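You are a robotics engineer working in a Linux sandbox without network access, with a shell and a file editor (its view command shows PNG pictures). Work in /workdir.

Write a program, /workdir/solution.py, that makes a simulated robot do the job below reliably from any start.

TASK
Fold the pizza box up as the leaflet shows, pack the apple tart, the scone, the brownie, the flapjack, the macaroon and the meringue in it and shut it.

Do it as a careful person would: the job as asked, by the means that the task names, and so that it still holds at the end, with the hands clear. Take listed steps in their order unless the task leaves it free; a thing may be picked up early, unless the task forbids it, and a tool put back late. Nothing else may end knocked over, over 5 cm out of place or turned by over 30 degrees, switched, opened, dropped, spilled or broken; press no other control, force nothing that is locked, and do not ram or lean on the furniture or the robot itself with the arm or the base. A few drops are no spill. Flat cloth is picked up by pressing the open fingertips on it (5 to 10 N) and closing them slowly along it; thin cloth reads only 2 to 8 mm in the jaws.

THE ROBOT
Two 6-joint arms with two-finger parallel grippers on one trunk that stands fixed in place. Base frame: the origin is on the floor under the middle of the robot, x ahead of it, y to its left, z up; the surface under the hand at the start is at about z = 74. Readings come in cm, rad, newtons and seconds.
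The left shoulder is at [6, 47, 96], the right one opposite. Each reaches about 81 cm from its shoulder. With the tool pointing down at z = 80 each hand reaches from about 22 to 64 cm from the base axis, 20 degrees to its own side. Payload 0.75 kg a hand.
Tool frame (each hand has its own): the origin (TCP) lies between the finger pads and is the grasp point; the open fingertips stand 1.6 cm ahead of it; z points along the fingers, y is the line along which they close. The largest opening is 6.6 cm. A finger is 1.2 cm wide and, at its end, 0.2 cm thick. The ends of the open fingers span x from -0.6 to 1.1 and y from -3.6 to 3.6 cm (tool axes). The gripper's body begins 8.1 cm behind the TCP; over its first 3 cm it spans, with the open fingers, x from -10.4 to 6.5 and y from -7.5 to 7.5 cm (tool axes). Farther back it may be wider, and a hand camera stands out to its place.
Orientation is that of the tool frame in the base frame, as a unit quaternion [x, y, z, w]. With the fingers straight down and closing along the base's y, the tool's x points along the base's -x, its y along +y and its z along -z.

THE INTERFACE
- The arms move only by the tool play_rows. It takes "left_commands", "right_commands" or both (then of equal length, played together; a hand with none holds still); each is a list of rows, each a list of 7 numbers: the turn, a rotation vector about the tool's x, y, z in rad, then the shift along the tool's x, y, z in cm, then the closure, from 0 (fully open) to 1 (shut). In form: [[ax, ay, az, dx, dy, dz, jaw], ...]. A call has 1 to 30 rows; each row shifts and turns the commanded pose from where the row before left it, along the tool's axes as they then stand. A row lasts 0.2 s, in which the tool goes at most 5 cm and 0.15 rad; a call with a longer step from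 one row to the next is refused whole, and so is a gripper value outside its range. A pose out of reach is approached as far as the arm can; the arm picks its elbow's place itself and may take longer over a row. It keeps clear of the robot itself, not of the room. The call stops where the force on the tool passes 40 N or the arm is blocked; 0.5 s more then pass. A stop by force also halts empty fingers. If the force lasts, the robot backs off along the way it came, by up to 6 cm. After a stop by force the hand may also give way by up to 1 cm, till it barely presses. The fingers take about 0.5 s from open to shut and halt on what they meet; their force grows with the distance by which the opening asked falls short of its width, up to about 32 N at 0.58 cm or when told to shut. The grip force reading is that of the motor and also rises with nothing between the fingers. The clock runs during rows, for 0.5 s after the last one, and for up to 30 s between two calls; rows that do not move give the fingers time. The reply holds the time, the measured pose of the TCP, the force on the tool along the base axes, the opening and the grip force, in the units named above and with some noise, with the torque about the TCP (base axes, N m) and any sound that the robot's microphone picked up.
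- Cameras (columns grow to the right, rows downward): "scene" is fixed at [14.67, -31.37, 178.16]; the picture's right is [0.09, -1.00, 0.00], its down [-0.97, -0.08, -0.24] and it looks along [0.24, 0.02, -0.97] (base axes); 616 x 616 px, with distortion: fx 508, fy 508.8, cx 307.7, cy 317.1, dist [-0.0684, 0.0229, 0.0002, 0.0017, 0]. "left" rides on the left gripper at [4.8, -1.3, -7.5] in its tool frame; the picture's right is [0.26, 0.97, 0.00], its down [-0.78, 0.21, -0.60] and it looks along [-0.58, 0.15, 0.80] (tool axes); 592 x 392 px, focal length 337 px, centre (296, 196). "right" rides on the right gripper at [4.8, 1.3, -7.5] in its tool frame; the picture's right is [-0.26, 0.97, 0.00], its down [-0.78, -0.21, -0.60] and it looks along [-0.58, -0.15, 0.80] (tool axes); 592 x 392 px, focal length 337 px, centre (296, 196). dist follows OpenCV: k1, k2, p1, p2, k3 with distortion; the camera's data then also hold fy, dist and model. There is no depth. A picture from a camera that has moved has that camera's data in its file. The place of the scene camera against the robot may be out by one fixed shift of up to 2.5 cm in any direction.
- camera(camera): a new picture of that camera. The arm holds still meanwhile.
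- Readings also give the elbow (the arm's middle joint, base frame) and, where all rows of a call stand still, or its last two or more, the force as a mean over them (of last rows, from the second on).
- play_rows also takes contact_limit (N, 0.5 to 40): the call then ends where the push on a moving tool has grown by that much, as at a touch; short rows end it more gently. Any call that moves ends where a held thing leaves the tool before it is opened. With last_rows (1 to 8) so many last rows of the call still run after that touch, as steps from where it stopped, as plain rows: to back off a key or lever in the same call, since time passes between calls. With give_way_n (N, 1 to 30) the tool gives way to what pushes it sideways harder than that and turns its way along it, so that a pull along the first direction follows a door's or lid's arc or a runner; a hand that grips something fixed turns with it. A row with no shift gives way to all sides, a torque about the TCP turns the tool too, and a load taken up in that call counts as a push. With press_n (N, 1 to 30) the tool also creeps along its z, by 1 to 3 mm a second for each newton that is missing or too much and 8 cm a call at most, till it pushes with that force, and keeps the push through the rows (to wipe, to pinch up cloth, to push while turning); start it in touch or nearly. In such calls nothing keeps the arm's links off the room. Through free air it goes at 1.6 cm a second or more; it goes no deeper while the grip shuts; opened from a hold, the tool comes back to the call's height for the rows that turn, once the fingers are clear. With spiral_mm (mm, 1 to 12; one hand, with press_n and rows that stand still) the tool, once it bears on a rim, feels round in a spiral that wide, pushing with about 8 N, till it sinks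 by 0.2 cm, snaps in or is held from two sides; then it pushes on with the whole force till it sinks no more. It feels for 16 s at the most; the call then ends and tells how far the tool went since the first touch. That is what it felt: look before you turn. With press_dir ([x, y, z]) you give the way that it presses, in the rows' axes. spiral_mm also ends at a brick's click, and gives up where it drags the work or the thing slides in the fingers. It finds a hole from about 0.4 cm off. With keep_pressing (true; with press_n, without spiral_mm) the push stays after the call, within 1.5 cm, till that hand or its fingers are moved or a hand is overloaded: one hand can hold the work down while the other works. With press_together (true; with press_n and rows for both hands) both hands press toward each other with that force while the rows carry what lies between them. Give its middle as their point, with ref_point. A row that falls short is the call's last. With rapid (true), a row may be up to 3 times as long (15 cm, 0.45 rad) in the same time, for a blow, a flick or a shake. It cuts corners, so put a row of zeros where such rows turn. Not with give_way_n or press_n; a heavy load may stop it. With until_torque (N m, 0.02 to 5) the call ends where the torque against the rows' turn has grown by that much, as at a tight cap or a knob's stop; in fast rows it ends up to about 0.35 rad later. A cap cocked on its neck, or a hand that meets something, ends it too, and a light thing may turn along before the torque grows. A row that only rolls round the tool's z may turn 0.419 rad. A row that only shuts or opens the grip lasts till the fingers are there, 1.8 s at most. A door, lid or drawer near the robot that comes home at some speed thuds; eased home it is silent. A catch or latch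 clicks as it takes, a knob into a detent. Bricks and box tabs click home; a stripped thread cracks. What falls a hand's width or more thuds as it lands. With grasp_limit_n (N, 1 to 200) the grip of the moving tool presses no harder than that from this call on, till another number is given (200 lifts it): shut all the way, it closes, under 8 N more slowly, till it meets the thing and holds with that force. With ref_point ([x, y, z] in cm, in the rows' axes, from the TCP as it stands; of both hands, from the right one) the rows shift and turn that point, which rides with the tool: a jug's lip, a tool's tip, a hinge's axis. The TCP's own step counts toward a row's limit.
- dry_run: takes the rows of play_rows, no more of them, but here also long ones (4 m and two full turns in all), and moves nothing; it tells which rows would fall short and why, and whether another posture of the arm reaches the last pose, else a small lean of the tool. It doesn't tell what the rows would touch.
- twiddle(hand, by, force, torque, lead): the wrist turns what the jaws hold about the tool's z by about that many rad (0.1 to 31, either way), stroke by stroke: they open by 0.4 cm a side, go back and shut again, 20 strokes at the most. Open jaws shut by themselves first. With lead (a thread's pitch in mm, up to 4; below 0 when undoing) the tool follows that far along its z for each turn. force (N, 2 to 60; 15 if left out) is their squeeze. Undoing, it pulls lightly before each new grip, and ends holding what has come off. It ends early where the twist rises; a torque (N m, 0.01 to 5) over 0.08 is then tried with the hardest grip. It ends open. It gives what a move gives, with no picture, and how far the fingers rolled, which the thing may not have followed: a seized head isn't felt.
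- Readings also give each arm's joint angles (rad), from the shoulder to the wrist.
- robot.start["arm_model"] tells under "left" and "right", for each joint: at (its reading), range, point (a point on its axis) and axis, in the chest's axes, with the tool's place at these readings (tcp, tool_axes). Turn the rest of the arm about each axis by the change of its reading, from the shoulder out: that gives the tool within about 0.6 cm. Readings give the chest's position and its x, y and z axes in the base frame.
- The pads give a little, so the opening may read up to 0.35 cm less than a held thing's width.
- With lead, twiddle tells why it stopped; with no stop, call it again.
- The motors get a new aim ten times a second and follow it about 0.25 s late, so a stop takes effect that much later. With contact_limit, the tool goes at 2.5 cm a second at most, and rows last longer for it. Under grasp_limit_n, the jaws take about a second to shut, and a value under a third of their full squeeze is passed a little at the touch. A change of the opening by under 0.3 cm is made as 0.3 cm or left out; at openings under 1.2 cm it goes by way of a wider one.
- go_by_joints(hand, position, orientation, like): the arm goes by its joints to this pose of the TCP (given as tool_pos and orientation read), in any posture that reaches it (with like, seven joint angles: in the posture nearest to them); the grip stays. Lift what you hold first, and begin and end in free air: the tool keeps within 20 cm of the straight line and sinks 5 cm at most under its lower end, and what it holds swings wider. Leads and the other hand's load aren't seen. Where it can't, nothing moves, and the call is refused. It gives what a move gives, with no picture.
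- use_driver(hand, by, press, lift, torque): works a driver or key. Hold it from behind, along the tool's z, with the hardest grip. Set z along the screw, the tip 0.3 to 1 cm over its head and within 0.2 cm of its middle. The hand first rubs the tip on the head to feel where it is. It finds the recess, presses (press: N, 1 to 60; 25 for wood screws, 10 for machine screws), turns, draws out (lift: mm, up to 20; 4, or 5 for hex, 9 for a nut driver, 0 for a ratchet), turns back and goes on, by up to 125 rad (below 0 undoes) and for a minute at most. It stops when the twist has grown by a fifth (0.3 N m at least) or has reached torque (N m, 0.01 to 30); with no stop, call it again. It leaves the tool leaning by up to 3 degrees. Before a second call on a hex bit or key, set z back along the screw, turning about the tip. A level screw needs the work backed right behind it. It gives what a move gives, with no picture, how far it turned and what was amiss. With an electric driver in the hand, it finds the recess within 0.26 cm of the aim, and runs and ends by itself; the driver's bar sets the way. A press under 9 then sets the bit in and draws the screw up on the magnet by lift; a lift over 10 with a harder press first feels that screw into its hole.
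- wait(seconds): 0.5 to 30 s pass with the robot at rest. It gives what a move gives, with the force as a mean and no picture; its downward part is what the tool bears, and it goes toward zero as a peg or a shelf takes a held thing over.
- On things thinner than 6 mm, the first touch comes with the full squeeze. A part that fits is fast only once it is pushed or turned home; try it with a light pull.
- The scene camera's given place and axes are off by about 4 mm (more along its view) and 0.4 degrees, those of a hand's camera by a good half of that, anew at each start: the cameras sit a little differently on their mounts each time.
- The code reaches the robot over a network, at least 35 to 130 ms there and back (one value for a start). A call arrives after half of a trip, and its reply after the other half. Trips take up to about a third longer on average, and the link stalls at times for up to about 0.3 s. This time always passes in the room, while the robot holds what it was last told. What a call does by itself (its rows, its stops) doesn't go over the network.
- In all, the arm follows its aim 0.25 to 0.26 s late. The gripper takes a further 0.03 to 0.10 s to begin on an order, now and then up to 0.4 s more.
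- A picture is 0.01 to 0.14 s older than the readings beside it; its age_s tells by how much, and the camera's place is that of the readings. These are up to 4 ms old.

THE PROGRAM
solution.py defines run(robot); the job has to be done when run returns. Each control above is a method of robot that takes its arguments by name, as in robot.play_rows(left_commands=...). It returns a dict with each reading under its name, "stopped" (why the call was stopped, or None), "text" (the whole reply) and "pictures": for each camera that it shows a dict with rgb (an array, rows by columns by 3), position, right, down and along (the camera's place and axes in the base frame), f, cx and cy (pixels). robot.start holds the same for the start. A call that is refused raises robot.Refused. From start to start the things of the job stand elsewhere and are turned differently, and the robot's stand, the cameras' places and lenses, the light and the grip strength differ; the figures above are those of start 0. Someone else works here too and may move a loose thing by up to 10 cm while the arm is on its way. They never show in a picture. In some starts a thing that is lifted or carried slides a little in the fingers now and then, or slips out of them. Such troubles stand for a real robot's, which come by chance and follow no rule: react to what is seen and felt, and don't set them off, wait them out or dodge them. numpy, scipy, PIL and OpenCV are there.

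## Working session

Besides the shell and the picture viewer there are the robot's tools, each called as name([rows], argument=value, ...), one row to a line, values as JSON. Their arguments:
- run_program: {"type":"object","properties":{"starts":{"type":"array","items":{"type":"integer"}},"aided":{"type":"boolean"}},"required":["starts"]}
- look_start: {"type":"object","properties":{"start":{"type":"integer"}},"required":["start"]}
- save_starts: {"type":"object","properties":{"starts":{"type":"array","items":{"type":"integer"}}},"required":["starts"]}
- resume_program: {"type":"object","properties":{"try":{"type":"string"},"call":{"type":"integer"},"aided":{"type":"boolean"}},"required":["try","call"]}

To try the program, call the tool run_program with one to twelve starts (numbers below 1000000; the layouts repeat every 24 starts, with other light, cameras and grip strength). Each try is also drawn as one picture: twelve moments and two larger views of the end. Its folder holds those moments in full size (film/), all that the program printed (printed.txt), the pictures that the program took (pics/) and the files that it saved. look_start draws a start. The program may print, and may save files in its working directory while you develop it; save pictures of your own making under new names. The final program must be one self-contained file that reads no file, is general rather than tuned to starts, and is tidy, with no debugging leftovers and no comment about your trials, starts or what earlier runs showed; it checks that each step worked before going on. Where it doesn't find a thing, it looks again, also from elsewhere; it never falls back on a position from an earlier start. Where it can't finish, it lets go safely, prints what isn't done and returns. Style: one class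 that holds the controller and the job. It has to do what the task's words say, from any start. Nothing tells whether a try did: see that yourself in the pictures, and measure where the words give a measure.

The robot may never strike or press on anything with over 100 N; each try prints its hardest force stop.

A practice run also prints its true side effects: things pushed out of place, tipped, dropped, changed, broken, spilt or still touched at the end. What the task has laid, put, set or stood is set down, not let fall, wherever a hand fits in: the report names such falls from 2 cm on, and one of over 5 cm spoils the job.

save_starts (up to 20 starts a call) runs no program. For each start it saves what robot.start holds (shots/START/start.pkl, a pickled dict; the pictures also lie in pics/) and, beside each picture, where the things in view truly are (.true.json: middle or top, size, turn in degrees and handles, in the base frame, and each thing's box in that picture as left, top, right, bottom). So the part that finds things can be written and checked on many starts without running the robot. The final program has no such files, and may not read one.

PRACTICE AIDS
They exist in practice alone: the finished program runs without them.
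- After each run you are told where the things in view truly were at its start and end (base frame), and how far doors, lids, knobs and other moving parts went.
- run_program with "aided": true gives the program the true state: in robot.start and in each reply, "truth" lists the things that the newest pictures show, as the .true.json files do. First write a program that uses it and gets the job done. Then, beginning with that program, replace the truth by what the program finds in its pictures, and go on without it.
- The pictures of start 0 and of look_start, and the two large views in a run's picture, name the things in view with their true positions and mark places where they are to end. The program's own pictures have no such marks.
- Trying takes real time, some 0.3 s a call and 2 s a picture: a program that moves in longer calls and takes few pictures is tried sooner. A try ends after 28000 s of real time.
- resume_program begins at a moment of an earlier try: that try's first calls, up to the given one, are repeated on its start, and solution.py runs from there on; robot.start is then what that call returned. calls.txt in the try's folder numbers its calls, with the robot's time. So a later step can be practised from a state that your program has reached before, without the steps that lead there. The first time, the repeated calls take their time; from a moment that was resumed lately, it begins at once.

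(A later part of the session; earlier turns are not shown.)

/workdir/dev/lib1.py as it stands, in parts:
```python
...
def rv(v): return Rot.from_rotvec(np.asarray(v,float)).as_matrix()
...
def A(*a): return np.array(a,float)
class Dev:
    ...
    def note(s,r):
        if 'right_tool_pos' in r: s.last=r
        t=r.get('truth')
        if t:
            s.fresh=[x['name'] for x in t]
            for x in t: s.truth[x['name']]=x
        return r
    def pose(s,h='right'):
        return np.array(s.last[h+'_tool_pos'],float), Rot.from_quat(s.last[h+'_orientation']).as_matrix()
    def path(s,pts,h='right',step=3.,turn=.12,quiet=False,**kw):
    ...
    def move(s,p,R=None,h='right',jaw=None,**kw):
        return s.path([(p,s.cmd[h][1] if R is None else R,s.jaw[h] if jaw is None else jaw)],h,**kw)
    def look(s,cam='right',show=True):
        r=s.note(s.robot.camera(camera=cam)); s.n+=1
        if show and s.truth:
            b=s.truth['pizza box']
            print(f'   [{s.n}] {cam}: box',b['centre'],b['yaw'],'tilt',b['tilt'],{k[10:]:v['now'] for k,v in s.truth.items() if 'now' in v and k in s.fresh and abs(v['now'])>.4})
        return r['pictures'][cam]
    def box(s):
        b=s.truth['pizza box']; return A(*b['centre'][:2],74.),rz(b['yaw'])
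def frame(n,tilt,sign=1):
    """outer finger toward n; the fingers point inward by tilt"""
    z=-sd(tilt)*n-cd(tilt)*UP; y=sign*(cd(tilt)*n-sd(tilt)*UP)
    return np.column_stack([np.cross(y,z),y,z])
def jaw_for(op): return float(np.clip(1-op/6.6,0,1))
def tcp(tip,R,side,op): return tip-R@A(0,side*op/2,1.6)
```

```bash
cd /workdir; cat >> dev/lib1.py <<'EOF'
def goto(d,p,R,h='right',jaw=None,tol=.12,n=3,**kw):
    p=np.array(p,float)
    d.move(p,R,h,jaw,quiet=True,**kw)
    for i in range(n):
        q,Q=d.pose(h); e=p-q; w=Rot.from_matrix(R@Q.T).as_rotvec()
        if np.linalg.norm(e)<tol and np.linalg.norm(w)<.01: break
        d.move(d.cmd[h][0]+e,rv(w)@d.cmd[h][1],h,quiet=True)
def shift(d,v,h='right',**kw): return d.move(d.cmd[h][0]+np.array(v,float),h=h,quiet=True,**kw)
def arc(d,piv,w,h='right',jaw=None,dv=(0,0,0),**kw):
    p,R=d.cmd[h]; w=np.array(w,float); n=max(1,int(np.ceil(np.linalg.norm(w)/.05))); j0=d.jaw[h]; j1=j0 if jaw is None else jaw
    return d.path([(piv+rv(w*i/n)@(p-piv)+np.array(dv)*i/n,rv(w*i/n)@R,j0+(j1-j0)*i/n) for i in range(1,n+1)],h,quiet=True,**kw)
EOF
cat dev/lib1.py dev/kin.py > solution.py; cat >> solution.py <<'EOF'
def run(robot):
    d=Dev(robot); d.jaw['right']=1
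    sign=1
    def ang(): return d.truth['pizza box right side']['now']
    def tips(t):
        c,B=d.box()
        q,Q=d.pose(); o=d.last['right_opening']; b=d.truth['pizza box']
        i,u=B.T@(q+Q@A(0,-sign*o/2,1.6)-c),B.T@(q+Q@A(0,sign*o/2,1.6)-c)
        print(f'{d.n} {t}',i[[0,2]],u[[0,2]],'op',o,d.last['right_gripper_force'],'F',d.last['right_wrist_force'],'M',d.last['right_moment'][1],'ang',ang(),b['centre'][0],b['tilt'],d.last['stopped'] or '')
    c,B=d.box(); n=B[:,0]; ax=-B[:,1]
    def P(x,z,y=0):
        c,B=d.box(); return c+B@A(x,y,z)
    def release(tag):
        shift(d,[0,0,1.2],jaw=1); shift(d,[0,0,0],jaw=0); 
        R=frame(n,0,sign); d.move(tcp(P(10,7),R,0,0),R,quiet=True); tips(tag)
    def grab():
        R=frame(n,0,sign)
        goto(d,tcp(P(8.9,7),R,-sign,6.6),R,jaw=0)
        d.move(tcp(P(8.9,-.3),R,-sign,6.6),R,quiet=True,step=1); 
        d.move(tcp(P(9.4,-.4),R,-sign,.4),R,jaw=jaw_for(.4),quiet=True,step=.3); shift(d,[0,0,0],jaw=1); tips('grabbed')
    tips('start')
    d.note(robot.wait(seconds=30)); tips('held')
    release('rest after 30 s')
    d.note(robot.wait(seconds=20)); tips('later')
    grab()
    arc(d,P(9.65,.15),ax*math.radians(25)); tips('25')
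    arc(d,P(9.65,.15),ax*math.radians(20)); tips('45')
    d.look(show=False)
    arc(d,P(9.65,.15),ax*math.radians(-45)); tips('0')
    release('rest after 135')
    d.look()
EOF
```

```text
(no output)
```

resume_program(try="runs/012_start9", call=31, aided=true)

```text
start 9: the program ran to its end; ended at 147 s after 20 calls; force stops 1, the hardest at 44 N; side effects: none; picture: runs/013_start9/film.png
truly, at the start (base frame, cm): pizza box middle [51.5, -33.4, 74.1], turned 176.0 degrees; apple tart middle [40.4, 6.2, 74.9], turned -104.0 degrees; pizza box inside top [51.5, -33.5, 74.3], turned 176.0 degrees; scone middle [38.5, -1.5, 75.2], turned -29.0 degrees; brownie middle [49.2, 6.7, 75.0], turned -88.0 degrees; flapjack middle [49.5, 0.7, 74.9], turned -17.0 degrees; macaroon middle [58.0, 3.3, 75.2], turned -73.0 degrees; meringue middle [53.5, -8.6, 75.2], turned -98.0 degrees; folded green t-shirt middle [45.6, 86.1, 77.0], turned -89.0 degrees; folded blue t-shirt middle [46.1, 86.6, 75.0], turned -91.0 degrees; pizza box right front ear middle [40.2, -19.8, 74.1], turned to -0.0 degrees (shut 90.0, open 0.0); pizza box right side middle [39.4, -32.6, 74.1], turned to 0.0 degrees (shut 90.0, open 0.0); pizza box wall top middle [52.6, -17.9, 74.1], turned to -0.0 degrees (shut 90.0, open 0.0); pizza box inner wall middle [52.7, -15.1, 74.1], turned to 0.0 degrees (shut 90.0, open 0.0); pizza box front wall middle [52.4, -20.7, 74.1], turned to -0.0 degrees (shut 90.0, open 0.0); pizza box right back ear middle [38.6, -45.2, 74.1], turned to 0.0 degrees (shut 90.0, open 0.0)
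truly, at the end (base frame, cm): pizza box middle [54.2, -33.1, 74.1], turned 177.0 degrees; apple tart middle [40.4, 6.2, 74.9], turned -104.0 degrees; pizza box inside top [54.2, -33.2, 74.3], turned 177.0 degrees; scone middle [38.5, -1.5, 75.2], turned -29.0 degrees; brownie middle [49.2, 6.7, 75.0], turned -88.0 degrees; flapjack middle [49.5, 0.7, 74.9], turned -17.0 degrees; macaroon middle [58.0, 3.3, 75.2], turned -73.0 degrees; meringue middle [53.5, -8.6, 75.2], turned -98.0 degrees; pizza box right side middle [43.7, -32.5, 76.5], turned to 70.3 degrees (shut 90.0, open 0.0); pizza box right front ear middle [44.3, -19.8, 76.5], turned to 0.0 degrees (shut 90.0, open 0.0); pizza box right back ear middle [43.1, -45.2, 76.5], turned to 0.0 degrees (shut 90.0, open 0.0); pizza box front wall middle [54.8, -20.4, 74.2], turned to 0.3 degrees (shut 90.0, open 0.0); pizza box back wall middle [53.6, -45.7, 74.2], turned to 0.0 degrees (shut 90.0, open 0.0); pizza box wall top middle [55.0, -17.6, 74.2], turned to -0.0 degrees (shut 90.0, open 0.0); pizza box inner wall middle [55.1, -14.8, 74.2], turned to -0.0 degrees (shut 90.0, open 0.0); pizza box left side middle [66.4, -33.6, 74.2], turned to 0.1 degrees (shut 90.0, open 0.0)
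truly, parts that move: pizza box right front ear turns from 90 (shut) to 0 (open) degrees: -0 at the start, -0 to -0 on the way, 0 at the end; pizza box right side turns from 90 (shut) to 0 (open) degrees: 0 at the start, 0 to 128.1 on the way, 70.3 at the end; pizza box wall top turns from 90 (shut) to 0 (open) degrees: -0 at the start, -0 to -0 on the way, -0 at the end; pizza box inner wall turns from 90 (shut) to 0 (open) degrees: 0 at the start, 0 to 0 on the way, -0 at the end; pizza box front wall turns from 90 (shut) to 0 (open) degrees: -0 at the start, -0 to 0.3 on the way, 0.3 at the end; pizza box right back ear turns from 90 (shut) to 0 (open) degrees: 0 at the start, 0 to 0 on the way, 0 at the end; pizza box back wall turns from 90 (shut) to 0 (open) degrees: -0 at the start, -0.7 to -0 on the way, 0 at the end; pizza box left side turns from 90 (shut) to 0 (open) degrees: 0 at the start, 0 to 0.1 on the way, 0.1 at the end
0 start [9.55 0.27] [9.74 0.31] op 0.2 32.0 F [-10.0, -3.9, 22.0] M -0.39 ang 95.7 53.4 0 
0 held [9.53 0.31] [9.75 0.35] op 0.22 16.2 F [-7.6, -1.4, 21.5] M -0.01 ang 97.7 53.6 0 
3 rest after 30 s [6.77 4.95] [13.31  5.19] op 6.55 0.1 F [4.4, 1.2, -1.4] M 0.16 ang 56.9 54.4 0 
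3 later [6.87 5.12] [13.41  5.34] op 6.55 0.1 F [2.3, 0.1, -1.2] M 0.04 ang 56.9 54.4 0 
10 grabbed [8.77 0.3 ] [9.78 0.3 ] op 1.01 15.1 F [-12.7, -4.2, 31.6] M -0.25 ang 90.0 54.5 0 
11 25 [9.43 0.34] [9.61 0.43] op 0.2 23.8 F [-4.7, -0.8, 24.3] M -0.05 ang 114.0 54.6 0 
12 45 [9.41 0.27] [9.61 0.46] op 0.28 16.2 F [0.5, 0.2, 20.8] M -0.44 ang 128.1 54.6 0 
14 0 [9.57 0.39] [9.79 0.4 ] op 0.22 15.1 F [-2.7, -1.2, 0.5] M -0.18 ang 93.3 54.6 0 stopped in row 16 (right hand): the force on the tool passed its limit at 44 N (the readings are from after the stop); the commanded pose is now the measured one
17 rest after 135 [6.39 6.25] [12.97  6.35] op 6.58 0.0 F [3.0, 0.9, -2.0] M -0.09 ang 70.3 54.2 0 
   [18] right: box [54.2, -33.1, 74.1] 177.0 tilt 0 {'right side': 70.3}
```

```bash
cd /workdir; cat dev/lib1.py dev/kin.py > solution.py; cat >> solution.py <<'EOF'
def run(robot):
    d=Dev(robot); d.jaw['right']=1
    sign=1
    def ang(): return d.truth['pizza box right side']['now']
    def tips(t):
        c,B=d.box()
        q,Q=d.pose(); o=d.last['right_opening']; b=d.truth['pizza box']
        i,u=B.T@(q+Q@A(0,-sign*o/2,1.6)-c)-A(9.65,0,0),B.T@(q+Q@A(0,sign*o/2,1.6)-c)-A(9.65,0,0)
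        print(f'{d.n} {t}',i[[0,2]],u[[0,2]],'op',o,d.last['right_gripper_force'],'F',d.last['right_wrist_force'],'M',d.last['right_moment'][1],'ang',ang(),b['centre'][0],b['tilt'],(d.last['stopped'] or '')[:70])
    c,B=d.box(); n=B[:,0]; ax=-B[:,1]
    def P(x,z,y=0):
        c,B=d.box(); return c+B@A(x+9.65,y,z)
    def release(tag):
        shift(d,[0,0,1.2],jaw=1); shift(d,[0,0,0],jaw=0); 
        R=frame(n,0,sign); d.move(tcp(P(.4,7),R,0,0),R,quiet=True); tips(tag)
    for i in range(4): d.note(robot.wait(seconds=30))
    tips('held')
    release('rest after 120 s')
    R=frame(n,0,sign)
    goto(d,tcp(P(-3.7,6),R,-sign,6.6),R,jaw=0)
    d.move(tcp(P(-3.7,-.6),R,-sign,6.6),R,quiet=True,step=.6); tips('anchor')
    a=P(-3.7,-.6)
    for x,z in ((1.8,1.2),(.6,2.4),(-.6,3.0),(-1.5,2.8),(-2.2,2.2)):
        dx,dz=x+3.7,z-.3; o=math.hypot(dx,dz); t=-math.degrees(math.atan2(dz,dx))
        R=frame(n,t,sign); d.move(tcp(a,R,-sign,o),R,jaw=jaw_for(o),quiet=True,step=.4,turn=.06,grasp_limit_n=200); tips((x,z,round(t)))
    d.look(show=False)
    for x,z,o,t in ((-2.8,1.4,3,-20),(-3.1,.6,4,-5),(-3.2,0,4,0),(-3.2,-.5,4,0)):
        R=frame(n,t,sign); d.move(tcp(a+B@A(x+3.7,0,z+.6),R,sign,o),R,jaw=jaw_for(o),quiet=True,step=.4,turn=.06); tips((x,z,round(t)))
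    d.look(show=False)
    d.move(tcp(a+B@A(3.7,0,7),R,sign,o),R,quiet=True,step=1); tips('off')
    d.move(tcp(a+B@A(7,0,9),R,sign,o),R,quiet=True,step=1); tips('off')
    d.look()
EOF
```

```text
(no output)
```

resume_program(try="runs/012_start9", call=31, aided=true)

```text
start 9: the program ran to its end; ended at 217 s after 26 calls; force stops 1, the hardest at 40 N; side effects: none; picture: runs/014_start9/film.png
truly, at the start (base frame, cm): pizza box middle [51.5, -33.4, 74.1], turned 176.0 degrees; apple tart middle [40.4, 6.2, 74.9], turned -104.0 degrees; pizza box inside top [51.5, -33.5, 74.3], turned 176.0 degrees; scone middle [38.5, -1.5, 75.2], turned -29.0 degrees; brownie middle [49.2, 6.7, 75.0], turned -88.0 degrees; flapjack middle [49.5, 0.7, 74.9], turned -17.0 degrees; macaroon middle [58.0, 3.3, 75.2], turned -73.0 degrees; meringue middle [53.5, -8.6, 75.2], turned -98.0 degrees; folded green t-shirt middle [45.6, 86.1, 77.0], turned -89.0 degrees; folded blue t-shirt middle [46.1, 86.6, 75.0], turned -91.0 degrees; pizza box right front ear middle [40.2, -19.8, 74.1], turned to -0.0 degrees (shut 90.0, open 0.0); pizza box right side middle [39.4, -32.6, 74.1], turned to 0.0 degrees (shut 90.0, open 0.0); pizza box wall top middle [52.6, -17.9, 74.1], turned to -0.0 degrees (shut 90.0, open 0.0); pizza box inner wall middle [52.7, -15.1, 74.1], turned to 0.0 degrees (shut 90.0, open 0.0); pizza box front wall middle [52.4, -20.7, 74.1], turned to -0.0 degrees (shut 90.0, open 0.0); pizza box right back ear middle [38.6, -45.2, 74.1], turned to 0.0 degrees (shut 90.0, open 0.0)
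truly, at the end (base frame, cm): pizza box middle [55.0, -33.1, 74.1], turned 176.0 degrees; apple tart middle [40.4, 6.2, 74.9], turned -104.0 degrees; pizza box inside top [55.0, -33.2, 74.3], turned 176.0 degrees; scone middle [38.5, -1.5, 75.2], turned -29.0 degrees; brownie middle [49.2, 6.7, 75.0], turned -88.0 degrees; flapjack middle [49.5, 0.7, 74.9], turned -17.0 degrees; macaroon middle [58.0, 3.3, 75.2], turned -73.0 degrees; meringue middle [53.5, -8.6, 75.2], turned -98.0 degrees; pizza box right side middle [43.0, -32.2, 74.9], turned to 18.1 degrees (shut 90.0, open 0.0); pizza box right back ear middle [42.1, -44.8, 74.9], turned to 0.0 degrees (shut 90.0, open 0.0); pizza box right front ear middle [43.9, -19.5, 74.9], turned to 0.0 degrees (shut 90.0, open 0.0); pizza box back wall middle [54.1, -45.7, 74.2], turned to 0.0 degrees (shut 90.0, open 0.0); pizza box front wall middle [55.9, -20.4, 74.2], turned to 0.0 degrees (shut 90.0, open 0.0); pizza box wall top middle [56.1, -17.6, 74.2], turned to -0.0 degrees (shut 90.0, open 0.0); pizza box inner wall middle [56.3, -14.8, 74.2], turned to -0.0 degrees (shut 90.0, open 0.0); pizza box left side middle [67.1, -33.9, 74.2], turned to 0.1 degrees (shut 90.0, open 0.0)
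truly, parts that move: pizza box right front ear turns from 90 (shut) to 0 (open) degrees: -0 at the start, -0 to -0 on the way, 0 at the end; pizza box right side turns from 90 (shut) to 0 (open) degrees: 0 at the start, 0 to 97.7 on the way, 18.1 at the end; pizza box wall top turns from 90 (shut) to 0 (open) degrees: -0 at the start, -0 to -0 on the way, -0 at the end; pizza box inner wall turns from 90 (shut) to 0 (open) degrees: 0 at the start, 0 to 0 on the way, -0 at the end; pizza box front wall turns from 90 (shut) to 0 (open) degrees: -0 at the start, -0 to -0 on the way, 0 at the end; pizza box right back ear turns from 90 (shut) to 0 (open) degrees: 0 at the start, 0 to 0 on the way, 0 at the end; pizza box back wall turns from 90 (shut) to 0 (open) degrees: 0 at the start, 0 to 0 on the way, 0 at the end; pizza box left side turns from 90 (shut) to 0 (open) degrees: 0 at the start, 0 to 0.1 on the way, 0.1 at the end
0 held [-0.17  0.31] [0.04 0.35] op 0.22 16.9 F [-3.3, -0.7, 19.4] M -0.04 ang 97.7 53.8 0 
3 rest after 120 s [-2.81  4.93] [3.73 5.18] op 6.55 0.0 F [4.8, 1.8, -1.0] M 0.07 ang 57.0 54.7 0 
8 anchor [-3.9   0.38] [2.6  0.34] op 6.5 0.1 F [1.0, -0.5, 3.3] M 0.03 ang 0.4 54.7 0 stopped in row 15 (right hand): the force on the tool passed its limit
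9 (1.8, 1.2, -9) [-3.51  0.32] [1.86 1.14] op 5.43 0.1 F [-11.5, -3.7, 18.3] M -0.37 ang 18.0 54.8 0 
10 (0.6, 2.4, -26) [-3.52  0.31] [0.8  2.39] op 4.79 0.1 F [-9.8, -3.0, 15.1] M -0.2 ang 18.0 54.8 0 
11 (-0.6, 3.0, -41) [-3.52  0.32] [-0.33  3.14] op 4.26 0.1 F [-12.8, -3.2, 17.4] M -0.01 ang 18.0 54.8 0 
12 (-1.5, 2.8, -49) [-3.48  0.33] [-1.03  2.78] op 3.47 0.0 F [-7.6, -1.6, 11.8] M -0.05 ang 18.0 54.8 0 
   !! ['right hand out of reach, approached as far as the arm can: row 1 (row 1: joint 2 at its end (1 is at the shoulder); short by 0.4 cm and 0.017 rad)']
13 (-2.2, 2.2, -52) [-3.24  0.36] [-1.27  2.31] op 2.77 0.0 F [0.8, 0.9, 7.9] M 0.11 ang 18.0 54.8 0 
15 (-2.8, 1.4, -20) [-4.82  0.3 ] [-2.25  1.32] op 2.77 0.0 F [-2.4, 1.5, 12.8] M 0.12 ang 18.0 54.8 0 
16 (-3.1, 0.6, -5) [-6.4   0.29] [-2.58  0.68] op 3.84 0.0 F [-3.1, 0.6, 13.0] M 0.0 ang 18.1 55.0 0 
17 (-3.2, 0, 0) [-6.65  0.3 ] [-2.84  0.32] op 3.81 0.0 F [-6.8, -0.2, 17.5] M -0.09 ang 18.1 55.0 0 
18 (-3.2, -0.5, 0) [-6.71  0.3 ] [-2.9   0.28] op 3.81 0.0 F [-9.0, -1.3, 19.0] M -0.1 ang 18.1 55.1 0 
20 off [-3.73  5.11] [0.25 5.19] op 3.98 0.1 F [4.0, 1.5, -1.9] M -0.11 ang 18.1 55.0 0 
21 off [-0.32  7.23] [3.66 7.31] op 3.98 0.0 F [4.6, 1.2, -2.3] M 0.04 ang 18.1 55.0 0 
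   [22] right: box [55.0, -33.1, 74.1] 176.0 tilt 0 {'right side': 18.1}
```

```bash
cd /workdir; ls; ls runs; cat dev/lib1.py; cat dev/kin.py
```

```text
dev
pics
runs
shots
solution.py
start0
tmp
003_start4
004_start5
005_start9
006_start9
007_start9
008_start9
009_start9
010_start9
011_start9
012_start9
013_start9
014_start9
import numpy as np, time, pickle, math
from scipy.spatial.transform import Rotation as Rot
np.set_printoptions(precision=2, suppress=True, linewidth=200)
def unit(v):
    v=np.asarray(v,float); return v/np.linalg.norm(v)
def rv(v): return Rot.from_rotvec(np.asarray(v,float)).as_matrix()
def rz(deg): return rv([0,0,math.radians(deg)])
def sd(a): return math.sin(math.radians(a))
def cd(a): return math.cos(math.radians(a))
DOWN=np.diag([-1.,1,-1]); UP=np.array([0,0,1.])
def A(*a): return np.array(a,float)
class Dev:
    def __init__(s,robot):
        s.robot=robot; s.last=robot.start; s.jaw={'left':0.,'right':0.}
        s.truth={}; s.n=0
        s.note(robot.start)
        s.cmd={h:s.pose(h) for h in ('left','right')}
    def note(s,r):
        if 'right_tool_pos' in r: s.last=r
        t=r.get('truth')
        if t:
            s.fresh=[x['name'] for x in t]
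            for x in t: s.truth[x['name']]=x
        return r
    def pose(s,h='right'):
        return np.array(s.last[h+'_tool_pos'],float), Rot.from_quat(s.last[h+'_orientation']).as_matrix()
    def path(s,pts,h='right',step=3.,turn=.12,quiet=False,**kw):
        p0,R0=s.cmd[h]; rows=[]
        for p1,R1,j in pts:
            p1=np.array(p1,float)
            w=Rot.from_matrix(R0.T@R1).as_rotvec()
            n=max(1,int(math.ceil(max(np.linalg.norm(p1-p0)/step,np.linalg.norm(w)/turn)-1e-6)))
            for i in range(n):
                R=R0@rv(w*i/n)
                rows.append([float(x) for x in (*(w/n),*(R.T@(p1-p0)/n),np.clip(s.jaw[h]+(j-s.jaw[h])*(i+1)/n,0,1))])
            p0,R0=p1,R1; s.jaw[h]=j
        for i in range(0,len(rows),30):
            r=s.note(s.robot.play_rows(**{h+'_commands':rows[i:i+30]},**kw)); s.n+=1
            short=[l for l in r['text'].split('\n') if 'out of reach' in l]
            if short: print('   !!',short)
            if r['stopped'] or short: break
        q,Q=s.pose(h)
        s.cmd[h]=(q,Q) if r['stopped'] or short else (p0,R0)
        if not quiet: print(f'[{s.n}] cmd',p0,'err',q-p0,'rot',np.degrees(Rot.from_matrix(Q@R0.T).as_rotvec()),'F',r[h+'_wrist_force'],'op',r[h+'_opening'],r[h+'_gripper_force'],'STOP '+str(r['stopped']) if r['stopped'] else '', [l for l in r['text'].split('\n') if 'sound' in l or 'hear' in l] or '')
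        return r
    def move(s,p,R=None,h='right',jaw=None,**kw):
        return s.path([(p,s.cmd[h][1] if R is None else R,s.jaw[h] if jaw is None else jaw)],h,**kw)
    def look(s,cam='right',show=True):
        r=s.note(s.robot.camera(camera=cam)); s.n+=1
        if show and s.truth:
            b=s.truth['pizza box']
            print(f'   [{s.n}] {cam}: box',b['centre'],b['yaw'],'tilt',b['tilt'],{k[10:]:v['now'] for k,v in s.truth.items() if 'now' in v and k in s.fresh and abs(v['now'])>.4})
        return r['pictures'][cam]
    def box(s):
        b=s.truth['pizza box']; return A(*b['centre'][:2],74.),rz(b['yaw'])
def frame(n,tilt,sign=1):
    """outer finger toward n; the fingers point inward by tilt"""
    z=-sd(tilt)*n-cd(tilt)*UP; y=sign*(cd(tilt)*n-sd(tilt)*UP)
    return np.column_stack([np.cross(y,z),y,z])
def jaw_for(op): return float(np.clip(1-op/6.6,0,1))
def tcp(tip,R,side,op): return tip-R@A(0,side*op/2,1.6)
def goto(d,p,R,h='right',jaw=None,tol=.12,n=3,**kw):
    p=np.array(p,float)
    d.move(p,R,h,jaw,quiet=True,**kw)
    for i in range(n):
        q,Q=d.pose(h); e=p-q; w=Rot.from_matrix(R@Q.T).as_rotvec()
        if np.linalg.norm(e)<tol and np.linalg.norm(w)<.01: break
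        d.move(d.cmd[h][0]+e,rv(w)@d.cmd[h][1],h,quiet=True)
def shift(d,v,h='right',**kw): return d.move(d.cmd[h][0]+np.array(v,float),h=h,quiet=True,**kw)
def arc(d,piv,w,h='right',jaw=None,dv=(0,0,0),**kw):
    p,R=d.cmd[h]; w=np.array(w,float); n=max(1,int(np.ceil(np.linalg.norm(w)/.05))); j0=d.jaw[h]; j1=j0 if jaw is None else jaw
    return d.path([(piv+rv(w*i/n)@(p-piv)+np.array(dv)*i/n,rv(w*i/n)@R,j0+(j1-j0)*i/n) for i in range(1,n+1)],h,quiet=True,**kw)
def rx_(a): c,s=math.cos(a),math.sin(a); return np.array([[1,0,0],[0,c,-s],[0,s,c]])
def ry_(a): c,s=math.cos(a),math.sin(a); return np.array([[c,0,s],[0,1,0],[-s,0,c]])
def rz_(a): c,s=math.cos(a),math.sin(a); return np.array([[c,-s,0],[s,c,0],[0,0,1]])
L1,L2,L3,OFF=30.594,30.0,19.97,0.1974
LIM=np.array([[-3.054,3.054],[-1.815,1.2217],[0.035,3.1067],[-3.054,3.054],[-1.8326,2.199],[-3.054,3.054]])
TOOLC=np.array([[0,0,1.],[0,1,0],[-1,0,0]])
def fk(q,h='right'):
    m=1 if h=='right' else -1
    q1,q2,q3,q4,q5,q6=q; ph=q2+q3-math.pi/2
    Rw=rz_(m*q1)
    w=A(6,-47*m,96)+Rw@A(L1*math.sin(q2+OFF)+L2*math.cos(ph),0,L1*math.cos(q2+OFF)-L2*math.sin(ph))
    R=Rw@ry_(ph)@rx_(m*q4)@ry_(q5)@rx_(m*q6)@TOOLC
    return w+L3*R[:,2],R
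def ik(p,R,h='right',near=None):
    m=1 if h=='right' else -1
    w=np.asarray(p)-L3*R[:,2]-A(6,-47*m,96)
    q1=math.atan2(w[1],w[0]); r=math.hypot(w[0],w[1]); D=math.hypot(r,w[2])
    if D>L1+L2-1e-6 or D<2: return None
    up=math.atan2(r,w[2])-math.acos((L1*L1+D*D-L2*L2)/(2*L1*D))
    ph=math.atan2(L1*math.cos(up)-w[2],r-L1*math.sin(up))
    q2=up-OFF; q3=ph-q2+math.pi/2
    M=(rz_(q1)@ry_(ph)).T@R@TOOLC.T
    q5=math.acos(np.clip(M[0,0],-1,1)); q4=math.atan2(M[1,0],-M[2,0]); q6=math.atan2(M[0,1],M[0,2])
    sols=[A(m*q1,q2,q3,m*q4,q5,m*q6),A(m*q1,q2,q3,m*q4+math.pi,-q5,m*q6+math.pi)]
    if near is None: return sols[0]
    for s in sols:
        for i in (3,5): s[i]+=2*math.pi*round((near[i]-s[i])/(2*math.pi))
    return min(sols,key=lambda s:np.abs(s-near).sum())
def margin(q): return -9 if q is None else float(np.min(np.minimum(q-LIM[:,0],LIM[:,1]-q)))
def six(j): return np.delete(np.array(j,float),2)
```

```bash
cd /workdir; cat solution.py | tail -80; cat dev/vis0.py; cat dev/mont.py; ls start0/pics
```

```text
        b=s.truth['pizza box']; return A(*b['centre'][:2],74.),rz(b['yaw'])
def frame(n,tilt,sign=1):
    """outer finger toward n; the fingers point inward by tilt"""
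    z=-sd(tilt)*n-cd(tilt)*UP; y=sign*(cd(tilt)*n-sd(tilt)*UP)
    return np.column_stack([np.cross(y,z),y,z])
def jaw_for(op): return float(np.clip(1-op/6.6,0,1))
def tcp(tip,R,side,op): return tip-R@A(0,side*op/2,1.6)
def goto(d,p,R,h='right',jaw=None,tol=.12,n=3,**kw):
    p=np.array(p,float)
    d.move(p,R,h,jaw,quiet=True,**kw)
    for i in range(n):
        q,Q=d.pose(h); e=p-q; w=Rot.from_matrix(R@Q.T).as_rotvec()
        if np.linalg.norm(e)<tol and np.linalg.norm(w)<.01: break
        d.move(d.cmd[h][0]+e,rv(w)@d.cmd[h][1],h,quiet=True)
def shift(d,v,h='right',**kw): return d.move(d.cmd[h][0]+np.array(v,float),h=h,quiet=True,**kw)
def arc(d,piv,w,h='right',jaw=None,dv=(0,0,0),**kw):
    p,R=d.cmd[h]; w=np.array(w,float); n=max(1,int(np.ceil(np.linalg.norm(w)/.05))); j0=d.jaw[h]; j1=j0 if jaw is None else jaw
    return d.path([(piv+rv(w*i/n)@(p-piv)+np.array(dv)*i/n,rv(w*i/n)@R,j0+(j1-j0)*i/n) for i in range(1,n+1)],h,quiet=True,**kw)
def rx_(a): c,s=math.cos(a),math.sin(a); return np.array([[1,0,0],[0,c,-s],[0,s,c]])
def ry_(a): c,s=math.cos(a),math.sin(a); return np.array([[c,0,s],[0,1,0],[-s,0,c]])
def rz_(a): c,s=math.cos(a),math.sin(a); return np.array([[c,-s,0],[s,c,0],[0,0,1]])
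L1,L2,L3,OFF=30.594,30.0,19.97,0.1974
LIM=np.array([[-3.054,3.054],[-1.815,1.2217],[0.035,3.1067],[-3.054,3.054],[-1.8326,2.199],[-3.054,3.054]])
TOOLC=np.array([[0,0,1.],[0,1,0],[-1,0,0]])
def fk(q,h='right'):
    m=1 if h=='right' else -1
    q1,q2,q3,q4,q5,q6=q; ph=q2+q3-math.pi/2
    Rw=rz_(m*q1)
    w=A(6,-47*m,96)+Rw@A(L1*math.sin(q2+OFF)+L2*math.cos(ph),0,L1*math.cos(q2+OFF)-L2*math.sin(ph))
    R=Rw@ry_(ph)@rx_(m*q4)@ry_(q5)@rx_(m*q6)@TOOLC
    return w+L3*R[:,2],R
def ik(p,R,h='right',near=None):
    m=1 if h=='right' else -1
    w=np.asarray(p)-L3*R[:,2]-A(6,-47*m,96)
    q1=math.atan2(w[1],w[0]); r=math.hypot(w[0],w[1]); D=math.hypot(r,w[2])
    if D>L1+L2-1e-6 or D<2: return None
    up=math.atan2(r,w[2])-math.acos((L1*L1+D*D-L2*L2)/(2*L1*D))
    ph=math.atan2(L1*math.cos(up)-w[2],r-L1*math.sin(up))
    q2=up-OFF; q3=ph-q2+math.pi/2
    M=(rz_(q1)@ry_(ph)).T@R@TOOLC.T
    q5=math.acos(np.clip(M[0,0],-1,1)); q4=math.atan2(M[1,0],-M[2,0]); q6=math.atan2(M[0,1],M[0,2])
    sols=[A(m*q1,q2,q3,m*q4,q5,m*q6),A(m*q1,q2,q3,m*q4+math.pi,-q5,m*q6+math.pi)]
    if near is None: return sols[0]
    for s in sols:
        for i in (3,5): s[i]+=2*math.pi*round((near[i]-s[i])/(2*math.pi))
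    return min(sols,key=lambda s:np.abs(s-near).sum())
def margin(q): return -9 if q is None else float(np.min(np.minimum(q-LIM[:,0],LIM[:,1]-q)))
def six(j): return np.delete(np.array(j,float),2)
def run(robot):
    d=Dev(robot); d.jaw['right']=1
    sign=1
    def ang(): return d.truth['pizza box right side']['now']
    def tips(t):
        c,B=d.box()
        q,Q=d.pose(); o=d.last['right_opening']; b=d.truth['pizza box']
        i,u=B.T@(q+Q@A(0,-sign*o/2,1.6)-c)-A(9.65,0,0),B.T@(q+Q@A(0,sign*o/2,1.6)-c)-A(9.65,0,0)
        print(f'{d.n} {t}',i[[0,2]],u[[0,2]],'op',o,d.last['right_gripper_force'],'F',d.last['right_wrist_force'],'M',d.last['right_moment'][1],'ang',ang(),b['centre'][0],b['tilt'],(d.last['stopped'] or '')[:70])
    c,B=d.box(); n=B[:,0]; ax=-B[:,1]
    def P(x,z,y=0):
        c,B=d.box(); return c+B@A(x+9.65,y,z)
    def release(tag):
        shift(d,[0,0,1.2],jaw=1); shift(d,[0,0,0],jaw=0); 
        R=frame(n,0,sign); d.move(tcp(P(.4,7),R,0,0),R,quiet=True); tips(tag)
    for i in range(4): d.note(robot.wait(seconds=30))
    tips('held')
    release('rest after 120 s')
    R=frame(n,0,sign)
    goto(d,tcp(P(-3.7,6),R,-sign,6.6),R,jaw=0)
    d.move(tcp(P(-3.7,-.6),R,-sign,6.6),R,quiet=True,step=.6); tips('anchor')
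    a=P(-3.7,-.6)
    for x,z in ((1.8,1.2),(.6,2.4),(-.6,3.0),(-1.5,2.8),(-2.2,2.2)):
        dx,dz=x+3.7,z-.3; o=math.hypot(dx,dz); t=-math.degrees(math.atan2(dz,dx))
        R=frame(n,t,sign); d.move(tcp(a,R,-sign,o),R,jaw=jaw_for(o),quiet=True,step=.4,turn=.06,grasp_limit_n=200); tips((x,z,round(t)))
    d.look(show=False)
    for x,z,o,t in ((-2.8,1.4,3,-20),(-3.1,.6,4,-5),(-3.2,0,4,0),(-3.2,-.5,4,0)):
        R=frame(n,t,sign); d.move(tcp(a+B@A(x+3.7,0,z+.6),R,sign,o),R,jaw=jaw_for(o),quiet=True,step=.4,turn=.06); tips((x,z,round(t)))
    d.look(show=False)
    d.move(tcp(a+B@A(3.7,0,7),R,sign,o),R,quiet=True,step=1); tips('off')
    d.move(tcp(a+B@A(7,0,9),R,sign,o),R,quiet=True,step=1); tips('off')
    d.look()
import numpy as np, cv2, json
from PIL import Image
def load(path):
    c=json.load(open(path[:-4]+'.json')); c={k:(np.array(v,float) if isinstance(v,list) else v) for k,v in c.items()}
    c['rgb']=np.array(Image.open(path).convert('RGB')); return c
def project(c,P):
    d=np.asarray(P,float)-c['position']
    z=d@c['along']; x=d@c['right']/z; y=d@c['down']/z
    if 'dist' in c:
        k1,k2,p1,p2,k3=c['dist']; r=x*x+y*y; g=1+r*(k1+r*(k2+r*k3))
        x,y=x*g+2*p1*x*y+p2*(r+2*x*x),y*g+p1*(r+2*y*y)+2*p2*x*y
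    return np.stack([c['f']*x+c['cx'],c.get('fy',c['f'])*y+c['cy']],-1)
def rect(c,ctr,yaw,xr,yr,s,z=74.3):
    a=np.radians(yaw); ex=np.array([np.cos(a),np.sin(a),0]); ey=np.array([-np.sin(a),np.cos(a),0])
    Y,X=np.meshgrid(np.arange(yr[0],yr[1],1/s),np.arange(xr[0],xr[1],1/s))
    P=np.array([ctr[0],ctr[1],z])+X[...,None]*ex+Y[...,None]*ey
    uv=project(c,P).astype(np.float32)
    return cv2.remap(c['rgb'],uv[...,0],uv[...,1],cv2.INTER_CUBIC)
import sys
from PIL import Image, ImageDraw
out=sys.argv[1]; cols=int(sys.argv[2]); sc=float(sys.argv[3]); fs=sys.argv[4:]
ims=[Image.open(f).convert('RGB') for f in fs]
ims=[i.resize((int(i.width*sc),int(i.height*sc)),Image.LANCZOS) for i in ims]
w=max(i.width for i in ims);h=max(i.height for i in ims)
M=Image.new('RGB',(w*cols,h*((len(ims)+cols-1)//cols)))
for k,i in enumerate(ims):
    ImageDraw.Draw(i).text((3,3),fs[k].split('/')[-1],fill=(255,0,0))
    M.paste(i,((k%cols)*w,(k//cols)*h))
M.save(out)
000_left.json
000_left.png
000_right.json
000_right.png
000_scene.json
000_scene.png
```

View /workdir/start0/pics/000_scene.png

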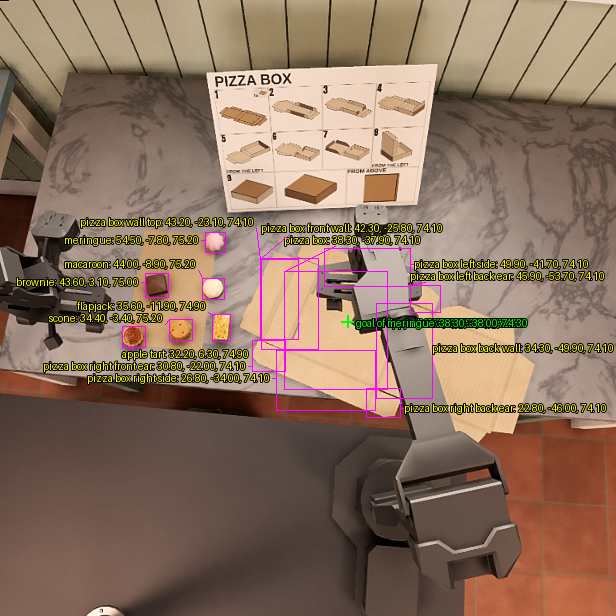

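```bash
cd /workdir; ls tmp pics runs/014_start9 runs/014_start9/*/; cat shots/9/pics/*scene.true.json | head -150
```

```text
pics:

runs/014_start9:
calls.txt
film
film.png
pics
printed.txt
solution.py

runs/014_start9/film/:
00_65s.png
01_97s.png
02_97s.png
03_128s.png
04_158s.png
05_158s.png
06_189s.png
07_189s.png
08_200s.png
09_211s.png
10_211s.png
11_217s.png

runs/014_start9/pics/:
066_right.json
066_right.png
072_right.json
072_right.png
075_right.json
075_right.png

tmp:
a.png
leaf.png
m0.png
m1.png
m2.png
m3.png
t.py
{"time_s": 0.0, "things": [{"name": "pizza box", "centre": [51.5, -33.4, 74.1], "size": [19.3, 20.3, 0.3], "yaw": 176.0, "tilt": 0, "foot_top_z": [74.0, 74.3], "box": [236, 175, 380, 311]}, {"name": "apple tart", "centre": [40.4, 6.2, 74.9], "size": [4.6, 4.6, 1.8], "yaw": -104.0, "tilt": 0, "foot_top_z": [74.0, 75.8], "box": [121, 380, 147, 406]}, {"name": "pizza box inside", "top": [51.5, -33.5, 74.3], "size": [16.6, 16.6], "yaw": 176.0}, {"name": "scone", "centre": [38.5, -1.5, 75.2], "size": [4.3, 4.3, 2.5], "yaw": -29.0, "tilt": 0, "foot_top_z": [74.0, 76.5], "box": [166, 370, 192, 396]}, {"name": "brownie", "centre": [49.2, 6.7, 75.0], "size": [4.0, 4.0, 2.1], "yaw": -88.0, "tilt": 0, "foot_top_z": [74.0, 76.1], "box": [96, 334, 127, 365]}, {"name": "flapjack", "centre": [49.5, 0.7, 74.9], "size": [5.2, 3.0, 1.9], "yaw": -17.0, "tilt": 0, "foot_top_z": [74.0, 75.9], "box": [130, 317, 153, 350]}, {"name": "macaroon", "centre": [58.0, 3.3, 75.2], "size": [4.2, 4.2, 2.5], "yaw": -73.0, "tilt": 0, "foot_top_z": [74.0, 76.5], "box": [97, 286, 123, 310]}, {"name": "meringue", "centre": [53.5, -8.6, 75.2], "size": [4.2, 4.2, 2.5], "yaw": -98.0, "tilt": 0, "foot_top_z": [74.0, 76.5], "box": [168, 278, 192, 303]}, {"name": "folded green t-shirt", "centre":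 [45.6, 86.1, 77.0], "size": [18.0, 19.9, 2.0], "yaw": -89.0, "tilt": 0, "foot_top_z": [75.8, 78.3]}, {"name": "folded blue t-shirt", "centre": [46.1, 86.6, 75.0], "size": [18.0, 19.9, 2.0], "yaw": -91.0, "tilt": 0, "foot_top_z": [73.7, 76.2]}, {"name": "pizza box right front ear", "centre": [40.2, -19.8, 74.1], "handles": [[40.8, -17.6, 74.1]], "moves": "turns", "axis": [1.0, -0.07, 0.0], "pivot": [40.0, -22.8, 74.1], "now": -0.0, "shut_open": [90.0, 0.0]}, {"name": "pizza box right side", "centre": [39.4, -32.6, 74.1], "moves": "turns", "axis": [0.07, 1.0, 0.0], "pivot": [41.9, -32.7, 74.1], "now": 0.0, "shut_open": [90.0, 0.0], "box": [278, 268, 390, 326]}, {"name": "pizza box wall top", "centre": [52.6, -17.9, 74.1], "moves": "turns", "axis": [1.0, -0.07, 0.0], "pivot": [52.5, -18.2, 74.1], "now": -0.0, "shut_open": [90.0, 0.0], "box": [208, 227, 225, 261]}, {"name": "pizza box inner wall", "centre": [52.7, -15.1, 74.1], "handles": [[52.9, -13.4, 74.1]], "moves": "turns", "axis": [1.0, -0.07, 0.0], "pivot": [52.6, -17.6, 74.1], "now": 0.0, "shut_open": [90.0, 0.0], "box": [185, 229, 231, 330]}, {"name": "pizza box front wall", "centre": [52.4, -20.7, 74.1], "moves": "turns", "axis": [1.0, -0.07, 0.0], "pivot": [52.2, -23.2, 74.1], "now": -0.0, "shut_open": [90.0, 0.0], "box": [210, 215, 277, 315]}, {"name": "pizza box right back ear", "centre": [38.6, -45.2, 74.1], "handles": [[38.8, -47.3, 74.1]], "moves": "turns", "axis": [-1.0, 0.07, 0.0], "pivot": [38.7, -42.4, 74.1], "now": 0.0, "shut_open": [90.0, 0.0], "box": [379, 258, 416, 292]}]}
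```

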